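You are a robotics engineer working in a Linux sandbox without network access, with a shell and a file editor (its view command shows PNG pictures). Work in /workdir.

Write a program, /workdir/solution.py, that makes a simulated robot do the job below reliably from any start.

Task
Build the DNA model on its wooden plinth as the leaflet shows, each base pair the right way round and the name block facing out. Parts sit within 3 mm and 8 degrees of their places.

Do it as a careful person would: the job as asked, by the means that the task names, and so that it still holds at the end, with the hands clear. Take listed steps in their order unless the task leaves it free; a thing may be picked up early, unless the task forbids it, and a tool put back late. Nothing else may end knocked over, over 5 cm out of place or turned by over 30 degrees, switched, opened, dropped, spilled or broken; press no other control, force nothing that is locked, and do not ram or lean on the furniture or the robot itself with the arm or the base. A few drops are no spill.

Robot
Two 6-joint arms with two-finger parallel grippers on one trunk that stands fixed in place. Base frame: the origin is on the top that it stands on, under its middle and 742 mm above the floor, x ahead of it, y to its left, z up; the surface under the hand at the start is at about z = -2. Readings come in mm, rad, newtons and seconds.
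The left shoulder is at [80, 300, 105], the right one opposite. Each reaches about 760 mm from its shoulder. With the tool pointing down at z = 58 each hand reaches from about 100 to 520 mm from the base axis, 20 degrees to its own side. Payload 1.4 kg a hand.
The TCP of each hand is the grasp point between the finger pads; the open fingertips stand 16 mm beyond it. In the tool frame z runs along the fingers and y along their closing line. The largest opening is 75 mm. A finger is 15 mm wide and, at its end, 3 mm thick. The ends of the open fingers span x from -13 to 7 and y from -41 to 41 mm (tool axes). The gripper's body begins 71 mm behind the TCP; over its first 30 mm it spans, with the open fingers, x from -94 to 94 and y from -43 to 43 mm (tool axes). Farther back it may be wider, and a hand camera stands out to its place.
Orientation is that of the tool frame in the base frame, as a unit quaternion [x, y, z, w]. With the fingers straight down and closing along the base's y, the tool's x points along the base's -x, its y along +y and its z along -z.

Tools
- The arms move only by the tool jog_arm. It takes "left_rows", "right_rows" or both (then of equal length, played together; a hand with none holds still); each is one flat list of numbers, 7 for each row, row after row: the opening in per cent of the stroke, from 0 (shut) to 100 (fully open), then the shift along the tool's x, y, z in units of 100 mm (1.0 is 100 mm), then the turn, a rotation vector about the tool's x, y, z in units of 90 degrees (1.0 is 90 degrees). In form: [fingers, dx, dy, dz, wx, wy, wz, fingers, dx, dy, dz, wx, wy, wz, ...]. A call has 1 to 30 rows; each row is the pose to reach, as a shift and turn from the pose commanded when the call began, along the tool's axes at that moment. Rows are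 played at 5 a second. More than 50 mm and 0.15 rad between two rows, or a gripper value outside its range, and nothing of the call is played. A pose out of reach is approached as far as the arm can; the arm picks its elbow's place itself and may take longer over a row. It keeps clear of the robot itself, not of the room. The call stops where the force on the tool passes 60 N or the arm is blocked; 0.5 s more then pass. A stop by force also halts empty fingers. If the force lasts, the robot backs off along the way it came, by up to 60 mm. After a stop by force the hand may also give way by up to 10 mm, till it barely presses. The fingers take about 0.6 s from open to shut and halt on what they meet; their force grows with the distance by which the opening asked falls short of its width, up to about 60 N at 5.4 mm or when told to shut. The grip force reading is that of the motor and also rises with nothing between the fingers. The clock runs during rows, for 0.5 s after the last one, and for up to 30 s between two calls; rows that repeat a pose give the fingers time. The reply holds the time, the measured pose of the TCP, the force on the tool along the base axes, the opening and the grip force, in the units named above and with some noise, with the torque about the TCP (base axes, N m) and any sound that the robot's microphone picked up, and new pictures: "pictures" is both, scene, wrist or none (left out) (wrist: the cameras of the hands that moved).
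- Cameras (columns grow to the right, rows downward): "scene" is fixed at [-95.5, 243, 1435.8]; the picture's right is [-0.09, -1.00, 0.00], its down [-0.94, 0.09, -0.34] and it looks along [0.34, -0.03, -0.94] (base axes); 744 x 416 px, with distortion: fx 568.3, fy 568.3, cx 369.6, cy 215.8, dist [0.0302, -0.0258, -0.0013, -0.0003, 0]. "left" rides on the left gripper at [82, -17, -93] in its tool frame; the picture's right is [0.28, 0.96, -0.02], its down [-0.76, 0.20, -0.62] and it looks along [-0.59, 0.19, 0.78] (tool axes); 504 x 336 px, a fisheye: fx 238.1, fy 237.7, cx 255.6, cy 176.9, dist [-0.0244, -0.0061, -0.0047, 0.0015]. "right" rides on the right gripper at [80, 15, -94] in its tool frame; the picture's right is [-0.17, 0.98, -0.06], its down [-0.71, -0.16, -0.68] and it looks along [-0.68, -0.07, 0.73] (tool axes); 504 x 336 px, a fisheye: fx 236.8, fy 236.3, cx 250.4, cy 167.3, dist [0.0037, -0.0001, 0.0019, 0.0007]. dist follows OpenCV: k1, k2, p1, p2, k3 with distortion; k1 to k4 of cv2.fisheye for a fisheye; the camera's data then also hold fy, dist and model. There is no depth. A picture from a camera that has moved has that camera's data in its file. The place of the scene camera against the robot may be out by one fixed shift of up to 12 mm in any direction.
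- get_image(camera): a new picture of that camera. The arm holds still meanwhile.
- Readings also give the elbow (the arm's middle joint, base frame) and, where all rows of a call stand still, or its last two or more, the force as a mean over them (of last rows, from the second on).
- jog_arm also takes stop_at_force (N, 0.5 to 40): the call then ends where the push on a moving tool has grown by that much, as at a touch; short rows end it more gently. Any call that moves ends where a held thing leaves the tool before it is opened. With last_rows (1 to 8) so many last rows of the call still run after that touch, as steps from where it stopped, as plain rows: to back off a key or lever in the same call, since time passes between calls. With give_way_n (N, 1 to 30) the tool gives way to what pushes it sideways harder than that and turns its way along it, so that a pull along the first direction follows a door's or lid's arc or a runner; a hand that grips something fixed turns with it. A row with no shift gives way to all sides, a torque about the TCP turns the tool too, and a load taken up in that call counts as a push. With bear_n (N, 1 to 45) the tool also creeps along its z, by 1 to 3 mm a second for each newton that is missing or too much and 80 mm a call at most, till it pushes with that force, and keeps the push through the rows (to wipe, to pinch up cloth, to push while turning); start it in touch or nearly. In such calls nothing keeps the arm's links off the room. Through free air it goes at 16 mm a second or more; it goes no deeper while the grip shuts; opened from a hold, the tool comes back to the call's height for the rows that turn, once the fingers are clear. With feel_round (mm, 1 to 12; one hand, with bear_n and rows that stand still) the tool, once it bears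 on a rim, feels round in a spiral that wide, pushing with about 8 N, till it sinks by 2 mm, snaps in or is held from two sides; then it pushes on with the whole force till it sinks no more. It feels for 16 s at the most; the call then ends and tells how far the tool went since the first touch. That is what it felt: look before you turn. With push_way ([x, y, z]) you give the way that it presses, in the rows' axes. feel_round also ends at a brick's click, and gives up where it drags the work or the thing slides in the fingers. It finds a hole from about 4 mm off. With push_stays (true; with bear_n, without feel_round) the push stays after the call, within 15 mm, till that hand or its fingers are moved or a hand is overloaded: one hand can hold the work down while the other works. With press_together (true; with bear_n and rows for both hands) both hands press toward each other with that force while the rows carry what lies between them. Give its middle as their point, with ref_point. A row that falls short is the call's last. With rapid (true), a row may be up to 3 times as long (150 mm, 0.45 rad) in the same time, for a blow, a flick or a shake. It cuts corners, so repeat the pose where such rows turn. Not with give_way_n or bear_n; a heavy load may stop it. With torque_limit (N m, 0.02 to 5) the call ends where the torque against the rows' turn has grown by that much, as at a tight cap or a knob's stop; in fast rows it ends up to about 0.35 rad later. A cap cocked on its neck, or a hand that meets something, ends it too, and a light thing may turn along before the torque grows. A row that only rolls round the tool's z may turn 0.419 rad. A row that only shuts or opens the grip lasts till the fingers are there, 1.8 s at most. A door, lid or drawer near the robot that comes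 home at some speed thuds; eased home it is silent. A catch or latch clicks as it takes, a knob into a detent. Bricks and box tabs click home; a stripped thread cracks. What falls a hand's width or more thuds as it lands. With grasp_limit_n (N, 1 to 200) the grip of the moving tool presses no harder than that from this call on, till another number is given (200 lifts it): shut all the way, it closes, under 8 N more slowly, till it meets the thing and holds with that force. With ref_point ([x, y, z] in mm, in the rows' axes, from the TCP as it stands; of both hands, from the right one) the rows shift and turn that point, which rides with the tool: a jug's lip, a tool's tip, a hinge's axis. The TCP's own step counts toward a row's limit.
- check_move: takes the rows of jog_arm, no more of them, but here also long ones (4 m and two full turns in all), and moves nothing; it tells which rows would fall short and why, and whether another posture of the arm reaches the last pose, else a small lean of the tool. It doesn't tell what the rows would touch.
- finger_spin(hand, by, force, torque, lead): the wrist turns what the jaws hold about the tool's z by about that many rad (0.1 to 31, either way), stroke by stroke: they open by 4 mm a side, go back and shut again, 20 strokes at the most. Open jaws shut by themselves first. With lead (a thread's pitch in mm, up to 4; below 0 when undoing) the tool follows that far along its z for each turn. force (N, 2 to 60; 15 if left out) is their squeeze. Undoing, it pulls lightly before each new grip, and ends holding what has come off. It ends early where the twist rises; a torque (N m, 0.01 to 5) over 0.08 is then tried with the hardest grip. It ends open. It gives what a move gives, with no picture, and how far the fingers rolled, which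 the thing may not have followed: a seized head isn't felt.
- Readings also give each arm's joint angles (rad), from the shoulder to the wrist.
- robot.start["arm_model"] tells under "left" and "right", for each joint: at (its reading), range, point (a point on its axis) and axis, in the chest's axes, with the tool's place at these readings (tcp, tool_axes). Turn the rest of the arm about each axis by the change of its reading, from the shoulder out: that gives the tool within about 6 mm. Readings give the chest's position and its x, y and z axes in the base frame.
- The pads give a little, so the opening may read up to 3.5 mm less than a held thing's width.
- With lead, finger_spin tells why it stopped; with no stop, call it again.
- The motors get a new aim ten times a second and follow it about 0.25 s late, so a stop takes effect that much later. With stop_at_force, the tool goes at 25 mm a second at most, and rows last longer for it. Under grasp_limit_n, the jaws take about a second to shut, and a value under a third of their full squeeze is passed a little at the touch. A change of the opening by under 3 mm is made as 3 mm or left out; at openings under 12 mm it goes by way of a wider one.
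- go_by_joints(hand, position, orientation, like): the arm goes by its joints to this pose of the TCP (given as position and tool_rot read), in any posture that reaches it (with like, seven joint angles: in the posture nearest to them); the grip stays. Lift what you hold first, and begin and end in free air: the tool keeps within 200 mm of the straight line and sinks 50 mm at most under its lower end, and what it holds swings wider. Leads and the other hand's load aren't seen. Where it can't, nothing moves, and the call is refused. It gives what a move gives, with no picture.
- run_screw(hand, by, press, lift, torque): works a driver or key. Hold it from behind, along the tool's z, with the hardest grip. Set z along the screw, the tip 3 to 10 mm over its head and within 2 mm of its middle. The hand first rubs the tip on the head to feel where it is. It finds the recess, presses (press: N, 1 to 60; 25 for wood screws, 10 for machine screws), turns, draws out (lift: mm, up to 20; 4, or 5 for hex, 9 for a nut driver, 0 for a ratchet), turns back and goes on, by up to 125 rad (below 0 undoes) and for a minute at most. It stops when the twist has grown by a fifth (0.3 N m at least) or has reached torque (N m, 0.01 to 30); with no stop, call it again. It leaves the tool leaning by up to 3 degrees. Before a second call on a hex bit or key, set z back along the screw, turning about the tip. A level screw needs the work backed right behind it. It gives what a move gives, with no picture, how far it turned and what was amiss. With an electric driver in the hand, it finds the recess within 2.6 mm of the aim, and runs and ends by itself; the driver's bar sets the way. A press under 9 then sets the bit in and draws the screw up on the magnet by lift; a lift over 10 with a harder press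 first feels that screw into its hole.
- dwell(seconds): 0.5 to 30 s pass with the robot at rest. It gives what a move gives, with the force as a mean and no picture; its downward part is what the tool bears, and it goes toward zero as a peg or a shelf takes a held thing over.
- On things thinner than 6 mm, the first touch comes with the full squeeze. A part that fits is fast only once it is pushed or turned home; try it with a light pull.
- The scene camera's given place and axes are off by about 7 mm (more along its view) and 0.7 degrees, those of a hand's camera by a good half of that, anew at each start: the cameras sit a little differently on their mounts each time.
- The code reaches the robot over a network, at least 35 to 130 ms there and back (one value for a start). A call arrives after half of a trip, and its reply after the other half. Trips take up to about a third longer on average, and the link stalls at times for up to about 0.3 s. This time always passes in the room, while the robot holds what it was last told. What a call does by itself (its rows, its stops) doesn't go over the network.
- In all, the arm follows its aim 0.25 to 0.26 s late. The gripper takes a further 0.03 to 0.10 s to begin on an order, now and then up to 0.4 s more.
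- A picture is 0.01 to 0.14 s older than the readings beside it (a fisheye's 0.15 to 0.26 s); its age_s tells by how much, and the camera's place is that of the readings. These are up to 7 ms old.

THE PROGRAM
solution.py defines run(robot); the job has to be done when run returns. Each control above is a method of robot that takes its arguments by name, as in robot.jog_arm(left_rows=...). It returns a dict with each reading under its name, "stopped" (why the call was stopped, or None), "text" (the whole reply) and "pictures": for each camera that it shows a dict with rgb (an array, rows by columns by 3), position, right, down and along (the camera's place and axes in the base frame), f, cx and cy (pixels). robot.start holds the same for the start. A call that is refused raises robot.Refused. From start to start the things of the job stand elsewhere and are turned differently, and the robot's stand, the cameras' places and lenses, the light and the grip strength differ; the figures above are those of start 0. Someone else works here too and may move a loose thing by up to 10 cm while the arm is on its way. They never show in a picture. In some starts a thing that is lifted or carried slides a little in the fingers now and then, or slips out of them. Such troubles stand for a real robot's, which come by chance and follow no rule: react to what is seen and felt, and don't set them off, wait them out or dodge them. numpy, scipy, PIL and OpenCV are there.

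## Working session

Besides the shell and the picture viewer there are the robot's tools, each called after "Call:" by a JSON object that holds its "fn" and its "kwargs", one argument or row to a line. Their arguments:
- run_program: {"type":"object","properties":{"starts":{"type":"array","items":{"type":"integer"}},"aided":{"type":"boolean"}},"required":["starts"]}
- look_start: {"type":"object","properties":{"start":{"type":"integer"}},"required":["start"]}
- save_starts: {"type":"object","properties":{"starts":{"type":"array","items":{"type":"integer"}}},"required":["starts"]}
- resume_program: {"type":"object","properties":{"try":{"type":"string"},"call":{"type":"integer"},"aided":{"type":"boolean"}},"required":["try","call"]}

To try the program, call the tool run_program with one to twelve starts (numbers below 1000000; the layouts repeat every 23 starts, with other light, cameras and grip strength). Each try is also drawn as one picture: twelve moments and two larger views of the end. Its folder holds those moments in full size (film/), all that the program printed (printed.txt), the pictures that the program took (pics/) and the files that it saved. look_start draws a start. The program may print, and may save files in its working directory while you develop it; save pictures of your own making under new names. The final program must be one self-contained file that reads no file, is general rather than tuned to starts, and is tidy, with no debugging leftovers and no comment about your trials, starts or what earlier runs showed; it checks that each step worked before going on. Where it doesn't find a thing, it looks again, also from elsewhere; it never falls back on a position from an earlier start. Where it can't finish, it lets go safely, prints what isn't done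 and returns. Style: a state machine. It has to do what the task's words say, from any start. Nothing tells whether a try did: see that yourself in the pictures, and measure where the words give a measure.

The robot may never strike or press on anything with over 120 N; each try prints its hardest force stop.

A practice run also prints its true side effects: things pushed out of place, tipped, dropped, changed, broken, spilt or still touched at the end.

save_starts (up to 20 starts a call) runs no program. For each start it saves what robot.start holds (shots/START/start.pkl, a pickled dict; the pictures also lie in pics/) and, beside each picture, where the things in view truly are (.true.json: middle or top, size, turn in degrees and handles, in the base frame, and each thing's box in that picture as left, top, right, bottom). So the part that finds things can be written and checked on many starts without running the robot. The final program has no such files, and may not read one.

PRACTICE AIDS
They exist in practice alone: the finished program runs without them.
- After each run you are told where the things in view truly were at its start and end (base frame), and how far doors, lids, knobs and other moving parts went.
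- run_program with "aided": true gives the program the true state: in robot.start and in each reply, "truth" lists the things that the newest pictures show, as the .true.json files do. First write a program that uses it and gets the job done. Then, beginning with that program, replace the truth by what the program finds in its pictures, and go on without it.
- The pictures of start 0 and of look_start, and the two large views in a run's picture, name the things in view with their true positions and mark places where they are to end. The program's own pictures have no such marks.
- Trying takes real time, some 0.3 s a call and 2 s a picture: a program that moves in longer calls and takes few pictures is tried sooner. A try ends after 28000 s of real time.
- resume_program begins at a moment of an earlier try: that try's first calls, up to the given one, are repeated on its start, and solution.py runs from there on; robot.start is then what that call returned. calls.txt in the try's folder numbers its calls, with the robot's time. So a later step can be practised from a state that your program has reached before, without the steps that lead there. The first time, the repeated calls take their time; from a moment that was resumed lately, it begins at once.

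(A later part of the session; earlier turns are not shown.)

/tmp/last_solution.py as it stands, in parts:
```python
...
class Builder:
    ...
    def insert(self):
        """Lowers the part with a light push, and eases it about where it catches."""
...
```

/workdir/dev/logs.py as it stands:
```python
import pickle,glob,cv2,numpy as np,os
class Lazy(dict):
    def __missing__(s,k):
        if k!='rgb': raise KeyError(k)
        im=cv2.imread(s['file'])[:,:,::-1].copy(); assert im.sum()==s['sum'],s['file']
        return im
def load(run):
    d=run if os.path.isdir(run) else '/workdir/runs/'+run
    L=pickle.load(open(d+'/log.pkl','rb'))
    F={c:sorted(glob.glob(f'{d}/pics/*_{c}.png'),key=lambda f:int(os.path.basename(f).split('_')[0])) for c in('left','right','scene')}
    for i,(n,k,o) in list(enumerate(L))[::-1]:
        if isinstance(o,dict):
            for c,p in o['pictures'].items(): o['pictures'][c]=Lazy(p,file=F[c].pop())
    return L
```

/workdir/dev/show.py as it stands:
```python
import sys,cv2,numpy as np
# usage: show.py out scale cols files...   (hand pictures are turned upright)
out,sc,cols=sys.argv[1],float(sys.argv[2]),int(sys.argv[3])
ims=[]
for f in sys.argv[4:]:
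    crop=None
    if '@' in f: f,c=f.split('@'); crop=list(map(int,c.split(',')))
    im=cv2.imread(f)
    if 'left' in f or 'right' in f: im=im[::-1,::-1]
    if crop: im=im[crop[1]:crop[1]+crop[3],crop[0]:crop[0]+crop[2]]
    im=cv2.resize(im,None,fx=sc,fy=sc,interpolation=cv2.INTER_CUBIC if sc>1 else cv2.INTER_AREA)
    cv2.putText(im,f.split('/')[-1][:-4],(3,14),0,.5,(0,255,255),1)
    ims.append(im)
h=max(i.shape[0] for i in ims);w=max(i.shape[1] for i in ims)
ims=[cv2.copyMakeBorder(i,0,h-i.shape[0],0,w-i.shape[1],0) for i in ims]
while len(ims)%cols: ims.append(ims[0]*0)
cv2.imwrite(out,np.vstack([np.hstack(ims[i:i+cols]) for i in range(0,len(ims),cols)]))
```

View /workdir/runs/039_start229/film.png

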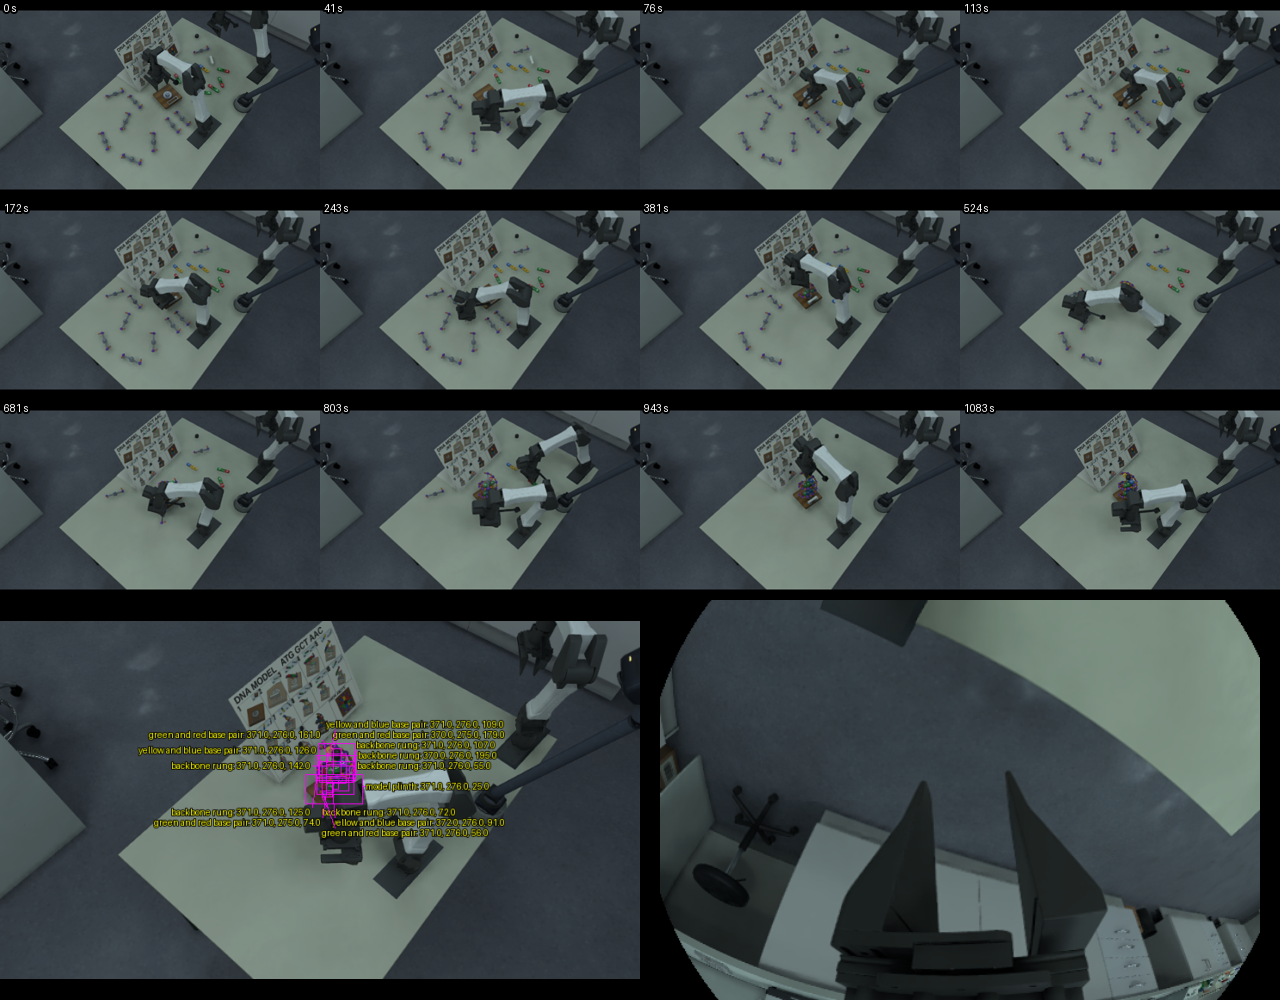

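```bash
cd /workdir && P=runs/039_start229/pics; python dev/show.py view/a.png 1.3 4 $(for i in 024 029 031 033 035 042 045 049 051 053 054 057 060 063 066 070; do echo $P/${i}_left.png@130,40,260,200; done)
```

```text
(no output)
```

View /workdir/view/a.png

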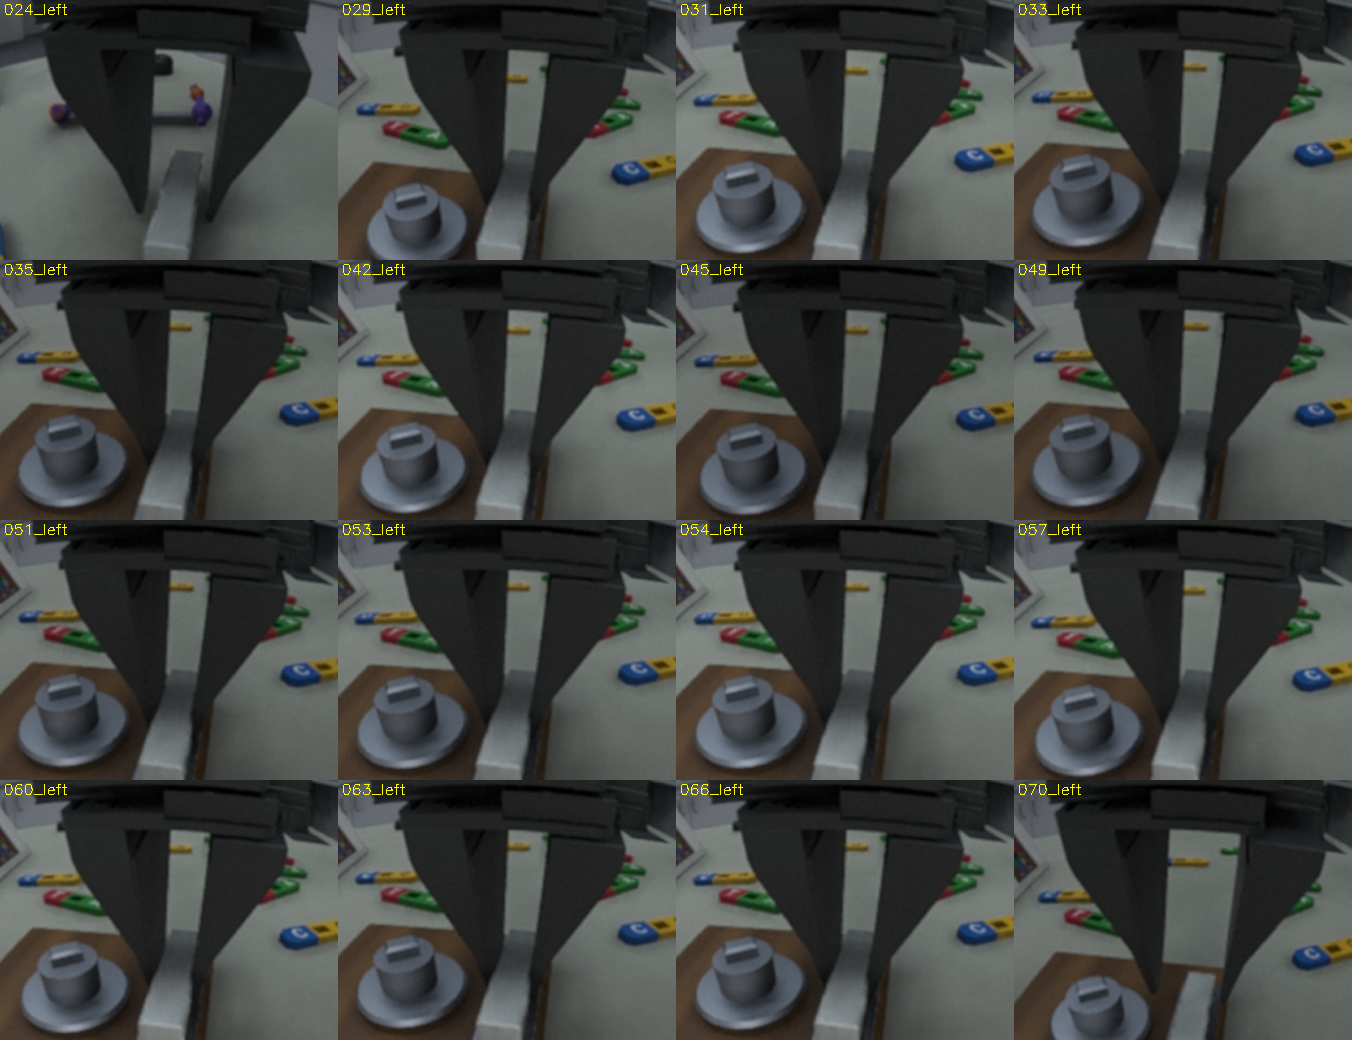

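```bash
cd /workdir && P=runs/039_start229/pics; python dev/show.py view/a.png 1.0 4 $(for i in 070 074 076 078 080 083 086 087 091 093 095 098 101 102 106 109 110 111 113 116; do echo $P/${i}_left.png@100,60,320,270; done); cat > /tmp/t1.py <<'E'
import sys; sys.path.insert(0,'/workdir/dev')
from logs import load
import numpy as np
L=load('040_start229')
for i,(n,k,o) in enumerate(L[:156]):
    if not isinstance(o,dict) or not o.get('truth') or not o.get('pictures'): continue
    t={x['name']:x for x in o['truth']}
    b=[v for kk,v in t.items() if 'name' in kk]; p=[v for kk,v in t.items() if 'plinth' in kk]
    if i==30: print(b,p)
    if b and p:
        b,p=b[0],p[0]
        g=lambda x:np.array(x.get('middle',x.get('top')))
        a=np.radians(p['turn'] if 'turn' in p else p['turn_degrees']) if True else 0
        d=g(b)-g(p); c,s=np.cos(a),np.sin(a)
        if np.linalg.norm(d)<80: print(i,np.round([c*d[0]+s*d[1],-s*d[0]+c*d[1],d[2]],1), [v for kk,v in b.items() if 'turn' in kk],[v for kk,v in p.items() if 'turn' in kk])
E
python /tmp/t1.py 2>&1 | cut -c1-400 | head -70
```

```text
Traceback (most recent call last):
  File "/tmp/t1.py", line 13, in <module>
    a=np.radians(p['turn'] if 'turn' in p else p['turn_degrees']) if True else 0
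                                               ~^^^^^^^^^^^^^^^^
KeyError: 'turn_degrees'
```

View /workdir/view/a.png

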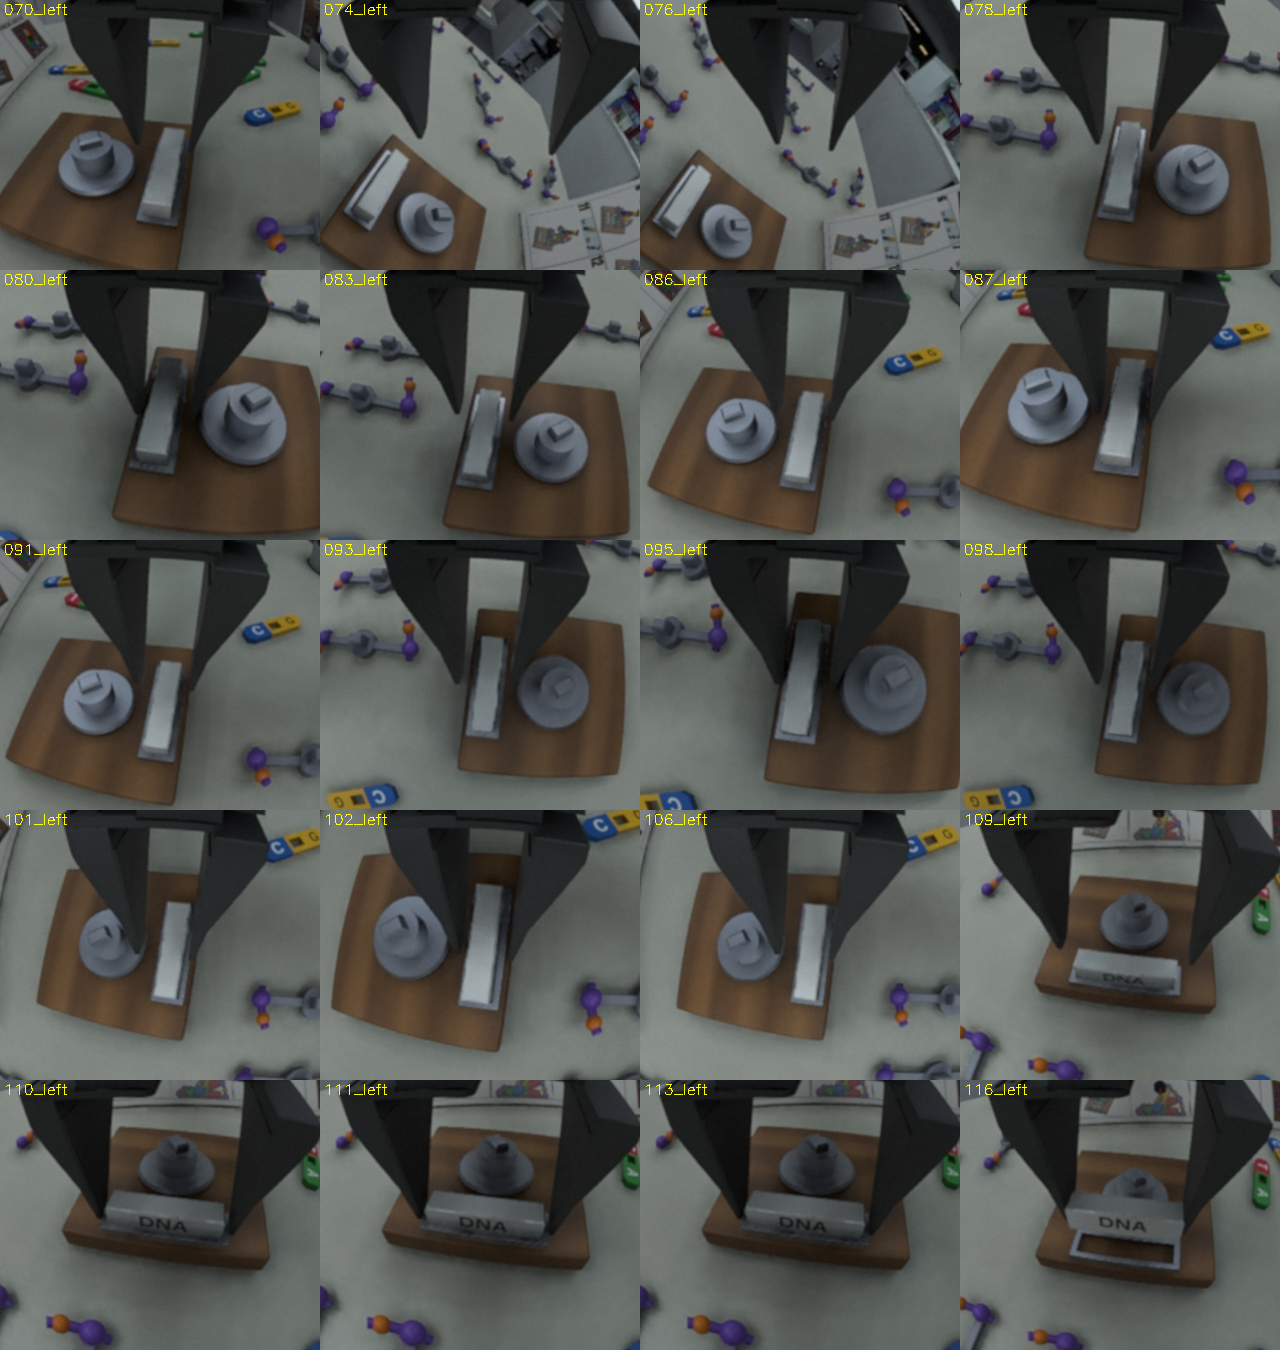

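```bash
cd /workdir && cat src/g_arm.py; cat src/m_skills.py
```

```text
# ---------------------------------------------------------------------------
# Driving an arm
# ---------------------------------------------------------------------------

FULL_GAP = 75.0
DOWN = np.diag([-1.0, 1.0, -1.0, 1.0])


class Arm:
    """Keeps one arm's readings and the posture it was last told, and turns postures into rows."""

    # Friction leaves each joint about this far short of its aim.
    STICKING = np.array([1.8, 4.8, 4.6, 4.5, 2.6, 2.3]) * 1e-3
    # How hard each joint pulls toward its aim, in N mm for a rad.
    STIFFNESS = np.array([80, 80, 80, 10, 10, 10]) * 1e3

    def __init__(self, robot, side):
        self.robot, self.side = robot, side
        self.kin = Kinematics(robot.start, side)
        self.note(robot.start)
        self.aim, self.lag, self.opening = self.read, np.zeros(6), FULL_GAP
        self.in_step = False

    def note(self, reply):
        quaternion = reply[self.side + "_tool_rot"]
        self.tool = pose(Rotation.from_quat(quaternion).as_matrix(), reply[self.side + "_position"])
        self.read = self.kin.solve(self.tool)[0]
        self.gap, self.joint_angles = reply[self.side + "_finger_gap"], reply[self.side + "_joint angles"]
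        self.force = np.array(reply[self.side + "_contact_force"], float)

    def get_in_step(self):
        """Rows count from the commanded pose; only a move to an absolute pose makes it known."""
        for margin in (0.05, 0.15, 0.3):
            posture = self.read.clip(self.kin.low + margin, self.kin.high - margin)
            T = self.kin.tool(posture)
            try:
                reply = self.robot.go_by_joints(
                    hand=self.side, position=T[:3, 3].tolist(), like=list(self.joint_angles),
                    orientation=Rotation.from_matrix(T[:3, :3]).as_quat().tolist())
            except self.robot.Refused:
                continue
            self.note(reply)
            self.in_step = not reply["stopped"]
            self.aim = posture if self.in_step else self.read
            return

    def paced(self, postures, stride):
        """The way through the postures, in rows of at most stride mm that start and end gently."""
        corners = np.vstack([self.aim, postures])
        shares = np.linspace(0, 1, 9)[1:, None, None]
        fine = corners[:-1] + shares * np.diff(corners, axis=0)
        fine = np.vstack([self.aim, fine.transpose(1, 0, 2).reshape(-1, 6)])
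        T = self.kin.tool(fine)
        step = np.maximum(np.linalg.norm(np.diff(T[:, :3, 3], axis=0), axis=1),
                          200 * np.linalg.norm(np.diff(T[:, :3, :3], axis=0), axis=(1, 2)))
        gone = np.r_[0.0, np.cumsum(step + 1e-9)]
        for count in itertools.count(1):
            speeds = np.minimum(np.arange(1, count + 1), np.arange(count, 0, -1)).clip(0, 3) / 3
            if speeds.sum() * stride >= gone[-1]:
                break
        marks = np.cumsum(speeds) / speeds.sum() * gone[-1]
        return list(np.transpose([np.interp(marks, gone, joint) for joint in fine.T]))

    def bearing_down(self, posture, force):
        """How far beyond a posture the joints must aim for the TCP to push straight down."""
        return -force * self.kin.jacobian(posture, self.kin.tool(posture)[:3, 3])[2] / self.STIFFNESS

    def rows(self, script):
        back, rows, turned = inverse(self.kin.tool(self.aim)), [], np.zeros(3)
        for posture, opening in script:
            moved, shortest = to_twist(back @ self.kin.tool(posture)).reshape(2, 3)
            beyond_half_turn = np.linalg.norm(shortest - turned) > 4
            turned = shortest - 2 * np.pi * unit(shortest) if beyond_half_turn else shortest
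            rows += [100 * min(opening / FULL_GAP, 1), *moved / 100, *turned / (90 * DEG)]
        return [float(value) for value in rows]

    def barred(self, postures, opening):
        """Whether the robot's guard against meeting itself bars the "way" through postures, or its "goal"."""
        rows = self.rows([(posture, opening) for posture in postures[::-1 - len(postures) // 30][::-1]])
        text = self.robot.check_move(**{self.side + "_rows": rows})["text"]
        if "would meet" not in text:
            return None
        return "goal" if "no clear posture" in text else "way"

    def played(self, script, reply):
        self.note(reply)
        for posture, self.opening in script:
            self.lag = (self.lag + posture - self.aim).clip(-self.STICKING, self.STICKING)
            self.aim = posture
        if reply["stopped"]:
            self.aim, self.in_step = self.read, False


def play(robot, scripts, look=False):
    """Plays a list of (posture, opening) on each arm at once, and returns the last reply."""
    length = max(len(script) for script in scripts.values())
    for first in range(0, length, 30):
        pieces = {arm: (script + script[-1:] * length)[first:min(first + 30, length)]
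                  for arm, script in scripts.items()}
        call = {"pictures": "wrist"} if look and first + 30 >= length else {}
        reply = robot.jog_arm(**call, **{arm.side + "_rows": arm.rows(pieces[arm]) for arm in pieces})
        if "out of reach" in reply["text"]:
            reply = {**reply, "stopped": reply["stopped"] or "a row fell short"}
        for arm in pieces:
            arm.played(pieces[arm], reply)
        if reply["stopped"]:
            break
    return reply


# ---------------------------------------------------------------------------
# Moving and looking
# ---------------------------------------------------------------------------


class Setback(Exception):
    """A step did not work out; the state machine decides how to go on."""


def straight(A, B, step):
    """Poses from A to B, at most step mm or half as many degrees apart."""
    twist = to_twist(inverse(A) @ B)
    count = int(max(np.linalg.norm(twist[:3]), 2 * np.linalg.norm(twist[3:]) / DEG) / step) + 1
    return [A @ from_twist(twist * k / count) for k in range(1, count + 1)]


class Body:
    """The robot's two arms and eyes, working on the shared picture of the world."""

    def __init__(self, robot):
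        self.world = World([Arm(robot, side) for side in ("left", "right")], robot.start)
        self.robot, self.hands, self.chance = robot, self.world.hands, np.random.default_rng(0)
        self.looks = [Look(self.world, hand, robot.start["pictures"][hand.arm.side]) for hand in self.hands]

    def sees(self, part):
        return part in self.looks[-1].fits

    def perform(self, scripts, look=False):
        rest = 1 if look else 0
        reply = play(self.robot, {hand.arm: script + script[-1:] * rest for hand, script in scripts.items()}, look)
        for hand in scripts:
            hand.follow()
        if reply["stopped"]:
            raise Setback("the arm was stopped: " + reply["stopped"])
        for hand in scripts if look else ():
            if self.world.handled:
                self.world.belief.widen(self.world.handled, self.world.leeway(self.world.handled, 0.3, 0.3))
            self.looks = self.looks[-15:] + [Look(self.world, hand, reply["pictures"][hand.arm.side])]

    def riders(self, hand, gap):
        beads, load = hand_beads(hand, gap, 12), self.world.load_of(hand)
        if load:
            beads = np.vstack([beads, carried(load.local, load.shape.beads(12) * self.world.size)])
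        return beads

    def set_out(self, hand, posture, opening=None, look=False, onward=()):
        """Goes to a posture if there is a clear way to it and on to further ones; tells whether it did."""
        arm = hand.arm
        if not arm.in_step:
            arm.get_in_step()
            hand.follow()
        opening = arm.opening if opening is None else opening
        goal = posture.clip(arm.kin.low + 0.03, arm.kin.high - 0.03)
        room, riders = Room(self.world, hand), self.riders(hand, max(opening, arm.gap))
        under_way, on_arrival = opening, []
        if opening > arm.opening + 1 and room.gaps(arm.read[None], riders, 12)[0, 0] < 11:
            under_way, on_arrival, riders = arm.opening, [(goal, opening)] * 3, self.riders(hand, arm.gap)
        hand.bound_for = hand.chain([goal, *onward][-1])[0]
        for margin in (18, 30, 45):
            way = Route(room, goal, riders, margin).find(self.chance)
            if way is None:
                break
            barred = arm.barred([*way, *onward], opening + 4)
            if not barred:
                stride = 28 if self.world.load_of(hand) else 38
                self.perform({hand: [(each, under_way) for each in arm.paced(way, stride)] + on_arrival}, look)
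                return True
            if barred == "goal":
                break
        return False

    def travel(self, hand, posture, opening=None, look=False):
        if not self.set_out(hand, posture, opening, look):
            raise Setback("there is no clear way for the %s arm" % hand.arm.side)

    def make_way_for(self, hand):
        """Sends every other hand to rest."""
        for other in self.hands:
            if other is not hand and np.abs(other.arm.aim - other.rest).max() > 0.05:
                self.travel(other, other.rest)

    def glide(self, hand, targets, grip, step, look=False, touching=False):
        """Takes a gripped frame straight through poses, making up for each joint's dead travel.

        In free air the way starts where the hand is. In touch it starts where the hand was bound
        for, so that the push does not build up from call to call.
        """
        arm = hand.arm
        start = hand.bound_for if touching else hand.jaws.pose()
        way = [start @ inverse(grip)]
        for target in targets:
            way += straight(way[-1], target, step)
        dead = (arm.STICKING - hand.linkage.values[6:12]).clip(0)
        stray = (0.0 if touching else 0.5) * (arm.aim - arm.lag - arm.read)
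        at, aim, heading, script = hand.posture_for(start)[0], arm.aim, arm.lag / arm.STICKING, []
        for posture in hand.reach(np.array(way[1:]), grip)[0]:
            change = posture - at
            moving = (np.abs(change) > 8e-4) | (change * heading > 0.6 * np.abs(change))
            aim = aim + moving * (change - stray + (np.sign(change) - heading) * dead)
            at, heading, stray = at + moving * change, np.where(moving, np.sign(change), heading), stray * ~moving
            script.append((aim.clip(arm.kin.low + 0.01, arm.kin.high - 0.01), arm.opening))
        hand.bound_for = hand.chain(at)[0]
        self.perform({hand: script}, look)

    def rise(self, hand, height, way=UP, look=False):
        tips = shift(z=14)
        self.glide(hand, [shift(*height * way) @ hand.jaws.pose() @ tips], inverse(tips), 8, look)

    def push(self, hand, forces):
        """Adds these downward forces, one for each row, to the hand's push. A stop takes the push off."""
        arm = hand.arm
        play(self.robot, {arm: [(arm.aim + arm.bearing_down(arm.read, force), arm.opening) for force in forces]})
        if not arm.in_step:
            hand.troubles.append(hand.bound_for)
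            arm.get_in_step()
        hand.follow()

    def set_jaws(self, hand, opening, look=False):
        self.perform({hand: [(hand.arm.aim, opening)] * 3}, look)

    def put_down_here(self, hand):
        """Lowers the load until it rests on whatever is under it, and lets go."""
        load, before = self.world.load_of(hand), np.inf
        while self.world.floor + 1 < load.pose()[2, 3] < before - 2:
            before = load.pose()[2, 3]
            self.rise(hand, -7)
        self.set_jaws(hand, hand.arm.gap + JAW_PLAY)
        self.world.lose(load)
        self.rise(hand, PICK_HOVER)

    def view_merits(self, hand, cameras, points, normals, distance):
        """For each camera pose and point: how squarely and closely the point would show."""
        picture = Picture(self.robot.start["pictures"][hand.arm.side])
        sight = points - cameras[:, None, :3, 3]
        seen, far = sight @ cameras[:, :3, :3], np.linalg.norm(sight, axis=2)
        back = inverse(hand.camera.local)
        fingers = [(FINGERS[side], back @ shift(y=side * FULL_GAP / 2), 1.0) for side in FINGERS]
        free = (picture.materials(fingers, 8) == TABLE).astype(np.float32)
        free = cv2.erode(free, np.ones((7, 7), np.uint8), borderValue=0)
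        shown = cv2.remap(free, picture.pixels(seen).astype(np.float32) / 8 - 0.5, None, cv2.INTER_LINEAR)
        squareness = (-1.3 * (sight * normals).sum(2) / far).clip(0, 1)
        # The helix hides a point whose line of sight passes nearer to its axis than the point lies.
        to_peak = self.world.peak() - points
        share = (sight * to_peak)[..., :2].sum(2) / (sight[..., :2] ** 2).sum(2)
        passing = to_peak - share.clip(-1, 0)[..., None] * sight
        shown *= (passing[..., 2] < 0) | (np.linalg.norm(passing[..., :2], axis=2)
                                          > np.minimum(np.linalg.norm(to_peak[:, :2], axis=1) - 20, 75))
        return shown * squareness * np.minimum(1.0, distance / far) ** 3

    def free_postures(self, hand, most_lean, most_sideways, count):
        """Postures, drawn at random, that hold the hand well clear of everything."""
        bearing, radius, z, lean, sideways, roll = self.chance.uniform(
            (-1.5, 130, 60, -0.2, -most_sideways, -1.6), (1.5, 540, 330, most_lean, most_sideways, 1.6),
            (count, 6)).T
        R = about(2, bearing) @ about(1, -lean) @ about(0, sideways) @ about(2, roll) @ DOWN[:3, :3]
        p = np.c_[hand.arm.kin.base[:2] + np.c_[radius * np.cos(bearing), radius * np.sin(bearing)], z]
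        postures, slack = hand.posture_for(poses(R, p))
        postures = postures[slack > 0.1]
        room = Room(self.world, hand, other_at_rest=True)
        return postures[(room.gaps(postures, hand_beads(hand, FULL_GAP, 40), 36) > (35, 18, 35)).all(1)]

    def view(self, points, normals, weights, distance):
        """Looks at points from where most of their weight shows; returns how well each did."""
        options = []
        for hand in self.hands:
            postures = self.free_postures(hand, 1.2, 0.5, 1500)
            merits = self.view_merits(hand, hand.chain(postures)[0] @ hand.camera.local, points, normals, distance)
            worth = merits @ weights / (20 + np.abs(postures - hand.arm.aim).sum(1))
            options += [(worth[k], hand, postures[k], merits[k]) for k in np.argsort(-worth)[:3]]
        for _, hand, posture, merits in sorted(options, key=lambda option: -option[0]):
            self.make_way_for(hand)
            if self.set_out(hand, posture, FULL_GAP, look=True):
                return merits
        raise Setback("there is no clear way to a place to look from")

    def view_anew(self, part):
        """Looks at a part from an open side other than the last."""
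        middle = self.world.middle_of(part)
        # Only a low view tells the cap's dome from its foot.
        slopes = (0.0, 0.2) if part.kind is CAP and not part.top_known else (0.5, 1.5)
        normals = np.vstack([about(2, np.arange(0, 360, 30) * DEG) @ unit(np.array([1, 0, up])) for up in slopes])
        others = [(each.shape, shift(*-middle) @ each.pose(), self.world.size)
                  for each in self.world.parts if each is not part]
        last = unit(self.looks[-1].camera()[:3, 3] - middle)
        weights = (trace(others, normals)[1] < 0) - 2 * (normals @ last).clip(0) ** 4
        self.view(np.tile(middle, (len(normals), 1)), normals, weights + 0.1, 200)

    def present(self, hand, part):
        """Turns the underside of a held part to the other hand's camera, low over the table."""
        viewer = self.world.other(hand)
        holds, views = self.free_postures(hand, 2.0, 1.4, 5000), self.free_postures(viewer, 1.5, 1.0, 2500)
        places = hand.chain(holds)[0] @ part.local
        low = (places[:, 2, 3] < 180) & (np.abs(places[:, 1, 3]) < 300) & self.world.is_table(places[:, :2, 3])
        holds, places = holds[low], places[low]
        cameras = viewer.chain(views)[0] @ viewer.camera.local
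        worth = self.view_merits(viewer, cameras, places[:, :3, 3], -0.7 * places[:, :3, 2], 150) ** 2
        worth /= 100 + places[:, 2, 3]
        for view, hold in zip(*np.unravel_index(np.argsort(-worth, axis=None)[:3000], worth.shape)):
            own = arm_beads(hand, holds[hold], self.riders(hand, hand.arm.gap))
            other = arm_beads(viewer, views[view], self.riders(viewer, FULL_GAP))
            if ((cdist(own[:, :3], other[:, :3]) - own[:, 3:] - other[:, 3]).min() > 45
                    and self.set_out(hand, holds[hold])):
                self.travel(viewer, views[view], FULL_GAP, look=True)
                return
        raise Setback("the hands cannot meet to look under the %s" % part.kind.name)
```

```bash
cd /workdir && sed -n 78,107p runs/039_start229/calls.txt | tr '\n' ';'; python - <<'E'
import sys; sys.path.insert(0,'/workdir/dev')
from logs import load
L=load('040_start229')
print([x for x in L[30][2]['truth'] if 'name' in x['name'] or 'plinth' in x['name']])
for i,(n,k,o) in enumerate(L[:260]):
    if n=='jog_arm' and 'left_rows' in k and k['left_rows'][-7]==0 and L[i-1][2].get('left_finger_gap',0)>o['left_finger_gap']+0.5: print(i,len(k['left_rows'])//7,o['left_finger_gap'],o['left_finger_force'],end=' | ')
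E
```

```text
78 191.7 s jog_arm;79 193.2 s jog_arm;80 195.1 s jog_arm;81 205.1 s check_move;82 209.0 s jog_arm;83 211.9 s jog_arm;84 213.8 s jog_arm;85 215.7 s jog_arm;86 217.6 s jog_arm;87 219.5 s jog_arm;88 221.3 s jog_arm;89 223.1 s check_move;90 225.8 s jog_arm;91 228.4 s jog_arm;92 229.8 s jog_arm;93 231.5 s jog_arm;94 232.8 s check_move;95 235.4 s jog_arm;96 236.7 s check_move;97 240.3 s jog_arm;98 242.8 s jog_arm;99 244.6 s jog_arm;100 246.2 s jog_arm;101 246.4 s check_move;102 249.0 s jog_arm;103 251.1 s jog_arm;104 253.3 s jog_arm;105 254.7 s jog_arm;106 256.3 s jog_arm;107 257.9 s jog_arm;[{'name': 'model plinth', 'centre': [370.0, 276.0, 25.0], 'size': [132.0, 132.0, 50.0], 'yaw': -98.0, 'tilt': 0, 'foot_top_z': [0.0, 49.0]}, {'name': 'name block', 'centre': [321.0, 280.0, 34.0], 'size': [66.0, 15.0, 19.0], 'yaw': -98.0, 'tilt': 2, 'foot_top_z': [24.0, 45.0]}]
26 3 14.2 57.8 | 77 3 14.2 58.0 | 131 3 14.2 58.3 | 158 3 13.9 57.7 | 172 3 19.8 58.0 | 185 3 13.9 57.8 | 197 3 19.7 58.5 | 210 3 13.9 57.7 | 223 3 19.8 57.4 | 239 3 8.4 57.9 | 252 3 19.8 58.3 | 
```

```bash
cd /workdir && cat runs/039_start229/pics/080_left.json | tr -d ' \n' | cut -c1-700; echo; sed -n 1,125p runs/039_start229/calls.txt | awk '{printf "%s:%s%s ", $1, $2, substr($4,1,1)}'; echo;  sed -n 1,40p runs/040_start229/calls.txt | awk '{printf "%s:%s%s ", $1, $2, substr($4,1,1)}'; python - <<'E'
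import sys; sys.path.insert(0,'/workdir/dev')
from logs import load
import numpy as np
L=load('040_start229')
print()
print([(i,n[0],o.get('clock')) for i,(n,k,o) in enumerate(L[:40])])
for i,(n,k,o) in enumerate(L[:156]):
    if not isinstance(o,dict) or not o.get('truth') or not o.get('pictures'): continue
    t={x['name']:x for x in o['truth']}
    b,p=t.get('name block'),t.get('model plinth')
    if b and p:
        a=np.radians(p['yaw']); d=np.array(b['centre'])-p['centre']; c,s=np.cos(a),np.sin(a)
        if np.linalg.norm(d)<80: print(i,np.round([c*d[0]+s*d[1],-s*d[0]+c*d[1],d[2]],1), b['yaw'],p['yaw'],b['tilt'],end=' | ')
E
```

```text
{"position":[330.7,210.7,135.5],"right":[-0.995,-0.0866,0.051],"down":[-0.0346,0.7723,0.6343],"along":[-0.0943,0.6293,-0.7713],"f":244.1,"cx":247.9,"cy":162.7,"fy":243.6,"dist":[-0.0467,-0.0002,-0.0027,0.0004],"model":"fisheye","age_s":0.204}

1:3.0g 2:3.8g 3:6.3j 4:10.3j 5:12.8j 6:16.0j 7:19.4j 8:26.1c 9:29.6j 10:32.6c 11:35.4j 12:36.7c 13:40.8j 14:41.1c 15:46.0j 16:48.7j 17:50.4j 18:52.1j 19:53.7j 20:54.3c 21:58.7j 22:60.9j 23:62.9j 24:64.3j 25:67.8j 26:69.4j 27:74.2j 28:75.7j 29:78.2j 30:79.8j 31:81.3j 32:82.7j 33:84.2j 34:86.4j 35:87.8j 36:91.3j 37:92.9j 38:97.8j 39:99.3j 40:101.7j 41:103.2j 42:104.6j 43:106.1j 44:108.4j 45:109.8j 46:113.3j 47:114.7j 48:119.6j 49:121.2j 50:123.0j 51:124.7j 52:125.4c 53:132.6j 54:133.6j 55:135.6j 56:137.5j 57:138.8c 58:141.4j 59:144.0j 60:145.8j 61:147.3j 62:149.1j 63:150.6c 64:156.6j 65:159.4j 66:161.2j 67:162.6j 68:164.5j 69:165.8c 70:171.8j 71:174.5j 72:176.3j 73:177.8j 74:179.6j 75:181.1c 76:187.1j 77:189.8j 78:191.7j 79:193.2j 80:195.1j 81:205.1c 82:209.0j 83:211.9j 84:213.8j 85:215.7j 86:217.6j 87:219.5j 88:221.3j 89:223.1c 90:225.8j 91:228.4j 92:229.8j 93:231.5j 94:232.8c 95:235.4j 96:236.7c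 97:240.3j 98:242.8j 99:244.6j 100:246.2j 101:246.4c 102:249.0j 103:251.1j 104:253.3j 105:254.7j 106:256.3j 107:257.9j 108:259.7c 109:261.8j 110:264.3j 111:266.1j 112:267.7j 113:268.0c 114:273.2j 115:275.4j 116:277.6j 117:279.1j 118:281.0j 119:282.6j 120:284.4c 121:286.7j 122:289.5j 123:291.3j 124:293.0j 125:293.2c 
1:2.1g 2:3.0g 3:5.4j 4:9.3j 5:12.2j 6:16.2j 7:20.3j 8:26.5c 9:30.0j 10:33.1c 11:36.6j 12:37.6c 13:40.6j 14:42.1c 15:45.5j 16:46.5c 17:49.5j 18:51.7c 19:54.5j 20:55.7c 21:59.1j 22:59.5c 23:65.0j 24:67.5j 25:69.1j 26:70.7j 27:72.5j 28:73.0c 29:78.3j 30:80.5j 31:82.6j 32:83.9j 33:87.2j 34:88.8j 35:93.5j 36:95.0j 37:97.3j 38:98.7j 39:100.0j 40:102.2j 
[(0, 's', 0.0), (1, 'g', 2.1), (2, 'g', 3.0), (3, 'j', 5.4), (4, 'j', 9.3), (5, 'j', 12.2), (6, 'j', 16.2), (7, 'j', 20.3), (8, 'c', None), (9, 'j', 30.0), (10, 'c', None), (11, 'j', 36.6), (12, 'c', None), (13, 'j', 40.6), (14, 'c', None), (15, 'j', 45.5), (16, 'c', None), (17, 'j', 49.5), (18, 'c', None), (19, 'j', 54.5), (20, 'c', None), (21, 'j', 59.1), (22, 'c', None), (23, 'j', 65.0), (24, 'j', 67.5), (25, 'j', 69.1), (26, 'j', 70.7), (27, 'j', 72.5), (28, 'c', None), (29, 'j', 78.3), (30, 'j', 80.5), (31, 'j', 82.6), (32, 'j', 83.9), (33, 'j', 87.2), (34, 'j', 88.8), (35, 'j', 93.5), (36, 'j', 95.0), (37, 'j', 97.3), (38, 'j', 98.7), (39, 'j', 100.0)]
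29 [ -7.3 -48.5  25. ] -98.0 -98.0 1 | 30 [  2.9 -49.1   9. ] -98.0 -98.0 2 | 32 [  0.9 -49.4   6. ] -97.0 -98.0 2 | 33 [  0.9 -49.4   6. ] -98.0 -98.0 2 | 34 [  0.9 -49.4   6. ] -97.0 -98.0 1 | 35 [  1.  -49.2   6. ] -97.0 -97.0 1 | 36 [  1.  -49.2   6. ] -96.0 -97.0 1 | 37 [  1.  -49.2  16. ] -96.0 -97.0 1 | 38 [  3. -49.  11.] -96.0 -97.0 1 | 39 [  2.  -49.1  10. ] -96.0 -97.0 2 | 42 [  0.1 -49.3   6. ] -96.0 -96.0 2 | 43 [  0.1 -49.3   6. ] -96.0 -96.0 2 | 44 [  1.1 -49.1   6. ] -96.0 -96.0 2 | 45 [  1.1 -49.1   6. ] -96.0 -96.0 2 | 46 [  2.1 -49.   14. ] -95.0 -96.0 2 | 47 [  2.1 -49.   10. ] -96.0 -96.0 3 | 49 [  1.1 -49.1   6. ] -95.0 -96.0 3 | 50 [  1.1 -49.1   6. ] -95.0 -96.0 2 | 51 [  1.1 -49.1   6. ] -95.0 -96.0 2 | 52 [  0.3 -49.2   6. ] -95.0 -95.0 3 | 54 [  1.4 -50.1  15. ] -94.0 -95.0 3 | 55 [  2.4 -50.   11. ] -94.0 -95.0 2 | 56 [  1.4 -50.1  10. ] -94.0 -95.0 2 | 57 [  0.5 -51.2  10. ] -94.0 -95.0 2 | 58 [  0.4 -50.2  10. ] -94.0 -95.0 1 | 61 [ -0.5 -50.2   6. ] -94.0 -94.0 1 | 62 [ -0.5 -50.2   6. ] -94.0 -94.0 1 | 63 [  0.4 -49.1   6. ] -94.0 -94.0 1 | 64 [  0.4 -49.1   6. ] -93.0 -94.0 1 | 65 [  0.4 -48.1  16. ] -93.0 -94.0 2 | 66 [  0.5 -50.1  36. ] -93.0 -94.0 2 | 80 [ -3.4 -52.4  29. ] -93.0 -94.0 0 | 81 [ -0.4 -51.2  12. ] -94.0 -94.0 1 | 82 [  0.5 -50.1   9. ] -94.0 -94.0 1 | 83 [ -1.5 -50.2   9. ] -94.0 -94.0 0 | 84 [ -1.6 -49.2   9. ] -93.0 -94.0 1 | 86 [ -0.5 -50.2   6. ] -94.0 -94.0 2 | 87 [ -0.6 -49.2   6. ] -94.0 -94.0 1 | 88 [ -0.6 -49.2   6. ] -94.0 -94.0 1 | 89 [ -0.6 -49.2   6. ] -94.0 -94.0 2 | 90 [ -0.6 -49.2   6. ] -94.0 -94.0 2 | 91 [ -1.6 -49.2  15. ] -94.0 -94.0 1 | 92 [ -2.5 -50.3   9. ] -94.0 -94.0 1 | 93 [ -0.5 -50.2   8. ] -94.0 -94.0 1 | 94 [ -0.5 -50.2   8. ] -94.0 -94.0 2 | 95 [ -0.6 -49.2   8. ] -94.0 -94.0 2 | 97 [ -0.5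 -50.2   6. ] -94.0 -94.0 2 | 98 [ -0.5 -50.2   6. ] -94.0 -94.0 1 | 99 [ -0.5 -50.2   6. ] -94.0 -94.0 2 | 100 [ -0.6 -49.2   6. ] -94.0 -94.0 1 | 101 [ -0.6 -49.2   6. ] -94.0 -94.0 2 | 102 [ -0.5 -50.2  15. ] -94.0 -94.0 2 | 103 [ -1.7 -47.2  11. ] -94.0 -94.0 1 | 104 [ -0.6 -49.2   9. ] -94.0 -94.0 1 | 107 [ -0.5 -50.2   6. ] -94.0 -94.0 2 | 108 [ -0.5 -50.2   6. ] -94.0 -94.0 2 | 109 [  0.5 -50.1   6. ] -94.0 -94.0 1 | 110 [  0.5 -50.1   6. ] -94.0 -94.0 2 | 111 [  0.5 -50.1  15. ] -94.0 -94.0 1 | 112 [ -0.5 -50.2  10. ] -94.0 -94.0 1 | 115 [  0.5 -50.1   6. ] -94.0 -94.0 2 | 117 [  0.4 -49.1   6. ] -94.0 -94.0 2 | 119 [ -0.6 -49.2  14. ] -94.0 -94.0 2 | 120 [  0.5 -50.1  33. ] -94.0 -94.0 2 | 134 [ -1.6 -48.2  27. ] -94.0 -94.0 0 | 135 [  0.4 -49.1  12. ] -93.0 -94.0 0 | 136 [ -0.4 -51.2   9. ] -94.0 -94.0 2 | 137 [ -0.5 -50.2   9. ] -94.0 -94.0 2 | 139 [  0.4 -49.1   5. ] -94.0 -94.0 2 | 140 [  0.4 -49.1   5. ] -94.0 -94.0 2 | 141 [  0.4 -49.1   5. ] -94.0 -94.0 1 | 142 [ -0.6 -49.2   5. ] -94.0 -94.0 1 | 143 [ -0.6 -49.2   5. ] -95.0 -94.0 1 | 144 [ -1.6 -49.2  14. ] -95.0 -94.0 1 | 145 [ -1.5 -50.2  12. ] -95.0 -94.0 1 | 146 [ -0.5 -50.2  11. ] -95.0 -94.0 1 | 147 [ -0.6 -49.2  11. ] -95.0 -94.0 1 | 148 [  0.4 -49.1  11. ] -95.0 -94.0 1 | 150 [  2.4 -49.    9. ] -95.0 -94.0 1 | 151 [ -0.6 -49.2   5. ] -95.0 -94.0 1 | 152 [ -0.6 -49.2   5. ] -95.0 -94.0 1 | 154 [ -0.6 -49.2   4. ] -95.0 -94.0 0 | 
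```

```bash
cd /workdir && cat > solution.py <<'E'
def run(robot):
    s = robot.start
    print({k: s[k] for k in s if k.startswith("left_") and "joint" not in k and "elbow" not in k})
    r = robot.get_image(camera="left")
    print([(t["name"], t["centre"], t["yaw"], t["tilt"]) for t in r.get("truth", [])
           if abs(t["centre"][0] - s["left_position"][0]) < 70 and abs(t["centre"][1] - s["left_position"][1]) < 70])
E
cat src/c_kit.py
```

```text
# ---------------------------------------------------------------------------
# The kit at its nominal size, and the gripper
# ---------------------------------------------------------------------------

# Where the strand's first base points on the plinth, and how the helix goes on from there.
FIRST_TURN, TWIST, RISE = -20 * DEG, 36 * DEG, 18.7
HUB_HEIGHT, PAIR_HEIGHT, PEG_TOP = 9.7, 8.1, 25.8
PLINTH_TOP, PLINTH_HUB, FRAME_Y = 20.8, 46.1, -53.0
CAP_MIDDLE = 11.0
# The cap can rest on its foot, on its dome or on its side.
CAP_LIES = np.vstack([about(0, np.array([0, np.pi])), about(2, np.arange(0, 360, 30) * DEG) @ about(0, np.pi / 2)])


def rung_shape():
    solids = [(lathe((15, 0), (15, HUB_HEIGHT)), GREY), (peg(8, 5, HUB_HEIGHT, PEG_TOP, 1.9), GREY)]
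    balls = []
    sugar, phosphate = (55, 0, 9.5), (52.6, 16.05, 18.45)
    backbone = [(54.15, -9.95, 3.9), sugar, phosphate, (50.1, 22.8, 22.2)]
    for T in (turn(), turn(z=np.pi)):
        solids.append((apply(T, box(12, 55, -3.9, 3.9, 2.0, 7.7)), GREY))
        solids += [(apply(T, rod(a, b, 3.5)), PURPLE) for a, b in zip(backbone, backbone[1:])]
        balls += [(apply(T, sugar), 8.1, PURPLE), (apply(T, phosphate), 5.65, ORANGE)]
    return Shape(solids, balls)


def pair_shape(long_colour, short_colour):
    def end(x):
        outline = ((abs(x), 10.8), (37, 10.8), (43.75, 5.8))
        return np.vstack([box(a, a, -b, b, 0, PAIR_HEIGHT) for a, b in outline]) * (np.sign(x), 1, 1)

    walls = ((-8.3, 8.3, 5.4, 10.8), (-8.3, 8.3, -10.8, -5.4), (-12, -8.3, -10.8, 10.8))
    return Shape([(end(8.3), long_colour), (end(-12), short_colour)]
                 + [(box(*wall, 0, PAIR_HEIGHT), long_colour) for wall in walls])


def plinth_shape():
    slab = np.vstack([peg(69.6, 69.6, 4.5, PLINTH_TOP, 1.5), rectangle(-65, 65, -65, 65, 0)])
    disc = lathe((29.8, PLINTH_TOP), (29.8, 23.3), (28.05, 28.9), sides=32)
    frame = ((-39.8, 39.8, 8.55, 12.4), (-39.8, 39.8, -12.4, -8.55), (35.9, 39.8, -8.55, 8.55),
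             (-39.8, -35.9, -8.55, 8.55))
    return Shape([(slab, WOOD), (disc, STEEL), (lathe((15.05, 28.9), (15.05, PLINTH_HUB)), GREY),
                  (apply(turn(z=FIRST_TURN - TWIST), peg(8, 5.1, PLINTH_HUB, 52.7, 1.6)), GREY)]
                 + [(box(*wall, PLINTH_TOP, 26.3) + (0, FRAME_Y, 0), STEEL) for wall in frame])


def finger_shape(side):
    """A finger in the tool's axes with its pad at y = 0, and the gripper's body behind it."""
    sections = [rectangle(-5.4, 6.3, 0, 2.7, 16), rectangle(-28.9, 5.7, 0.8, 7.6, -10.7),
                rectangle(-62.3, 7.1, 3.4, 23, -47.5)]
    solids = [(sections[0] + sections[1], FINGER), (sections[1] + sections[2], FINGER),
              (box(-64, 8, -1, 27, -75, -46), UNKNOWN), (box(-94, 8, -45, 28, -100, -59), UNKNOWN)]
    return Shape([(np.multiply(corners, (1, side, 1)), material) for corners, material in solids])


class Kind:
    """A sort of part.

    symmetry, fit_symmetry: the turn about its z after which it looks, and sits, the same.
    patches: (material, middle, least and most area) of the colour patches that betray it.
    grips: for each turn of the jaws about its z, in degrees, its width between them.
    tip_height: how far the fingertips stay above its foot.
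    handles: boxes, each with the axes along which the jaws can pinch it, however the part lies.
    """

    def __init__(self, name, shape, symmetries, patches, grips=None, tip_height=0.0, handles=()):
        self.name, self.shape, self.patches = name, shape, patches
        self.symmetry, self.fit_symmetry = np.multiply(symmetries, DEG)
        self.grips, self.tip_height, self.handles = grips, tip_height, handles


def pair_kind(name, long_colour, short_colour):
    patches = [(long_colour, (17, 0, 6), 250, 2500), (short_colour, (-27, 0, 6), 150, 1500)]
    return Kind(name, pair_shape(long_colour, short_colour), (360, 360), patches, {0: 21.6, 180: 21.6}, 1.7,
                [(box(-37, 37, -10.8, 10.8, 0, PAIR_HEIGHT), "yz")])


RUNG = Kind("rung", rung_shape(), (180, 180), [(PURPLE, (55, 0, 10), 70, 700)],
            {0: 10, 90: 16, 180: 10, 270: 16}, HUB_HEIGHT + 2.5,
            [(box(-8, 8, -5, 5, HUB_HEIGHT, 24), "xy"), (box(-46, 46, -3.9, 3.9, 2.0, 7.7), "yz")])
PAIR_AT, PAIR_GC = pair_kind("A-T pair", GREEN, RED), pair_kind("G-C pair", YELLOW, BLUE)
PLINTH = Kind("plinth", plinth_shape(), (360, 360), [(WOOD, (0, 0, 14), 4000, 30000)])
BLOCK = Kind("name block", Shape([(box(-35, 35, -8, 8, 0, 18.9), WHITE)]), (180, 360), [],
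             {0: 16, 180: 16}, 9.0, [(box(-35, 35, -8, 8, 0, 18.9), "xyz")])
CAP = Kind("cap", Shape([(lathe((14.6, 0), (14.6, 15.8), (11.9, 20.5), (6, 23.6)), BLACK)]), (0.1, 180),
           [(BLACK, (0, 0, CAP_MIDDLE), 350, 1300)], dict.fromkeys(range(0, 360, 30), 29.2), 4.0,
           [(box(-14.6, 14.6, -3, 3, 0, 15.8), "x"), (box(-3, 3, -14.6, 14.6, 0, 15.8), "y"),
            (box(-4, 4, -4, 4, 0, 23.6), "z")])
PAIRS = (PAIR_AT, PAIR_GC)
KINDS = (PLINTH, RUNG, PAIR_AT, PAIR_GC, CAP, BLOCK)
FINGERS = {side: finger_shape(side) for side in (1, -1)}


class Step:
    """One part to add, and its place on the plinth.

    snug: how far above its place the part binds, so that it has to be pressed from there on.
    entry: from how far above that its seat guides it.
    under: the step that adds its seat.
    """

    def __init__(self, name, kind, place, entry, under=None, snug=0.0):
        self.name, self.kind, self.place = name, kind, place
        self.entry, self.under, self.snug, self.part = entry, under, snug, None


def leaflet_steps(strand):
    steps, rung = [Step("name block", BLOCK, shift(0, FRAME_Y, PLINTH_TOP), 5.5)], None
    place = shift(z=PLINTH_HUB) @ turn(z=FIRST_TURN)
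    for layer, base in enumerate(strand, 1):
        rung = Step("rung %d" % layer, RUNG, place, PEG_TOP - RISE, rung)
        way_round = turn(z=0 if base in "AG" else np.pi)
        steps += [rung, Step("base pair %d" % layer, PAIR_AT if base in "AT" else PAIR_GC,
                             place @ shift(z=HUB_HEIGHT) @ way_round, PEG_TOP - HUB_HEIGHT, rung)]
        place = place @ shift(z=RISE) @ turn(z=TWIST)
    return steps + [Step("cap", CAP, rung.place @ shift(z=RISE), 2.3, rung, snug=4.7)]
```

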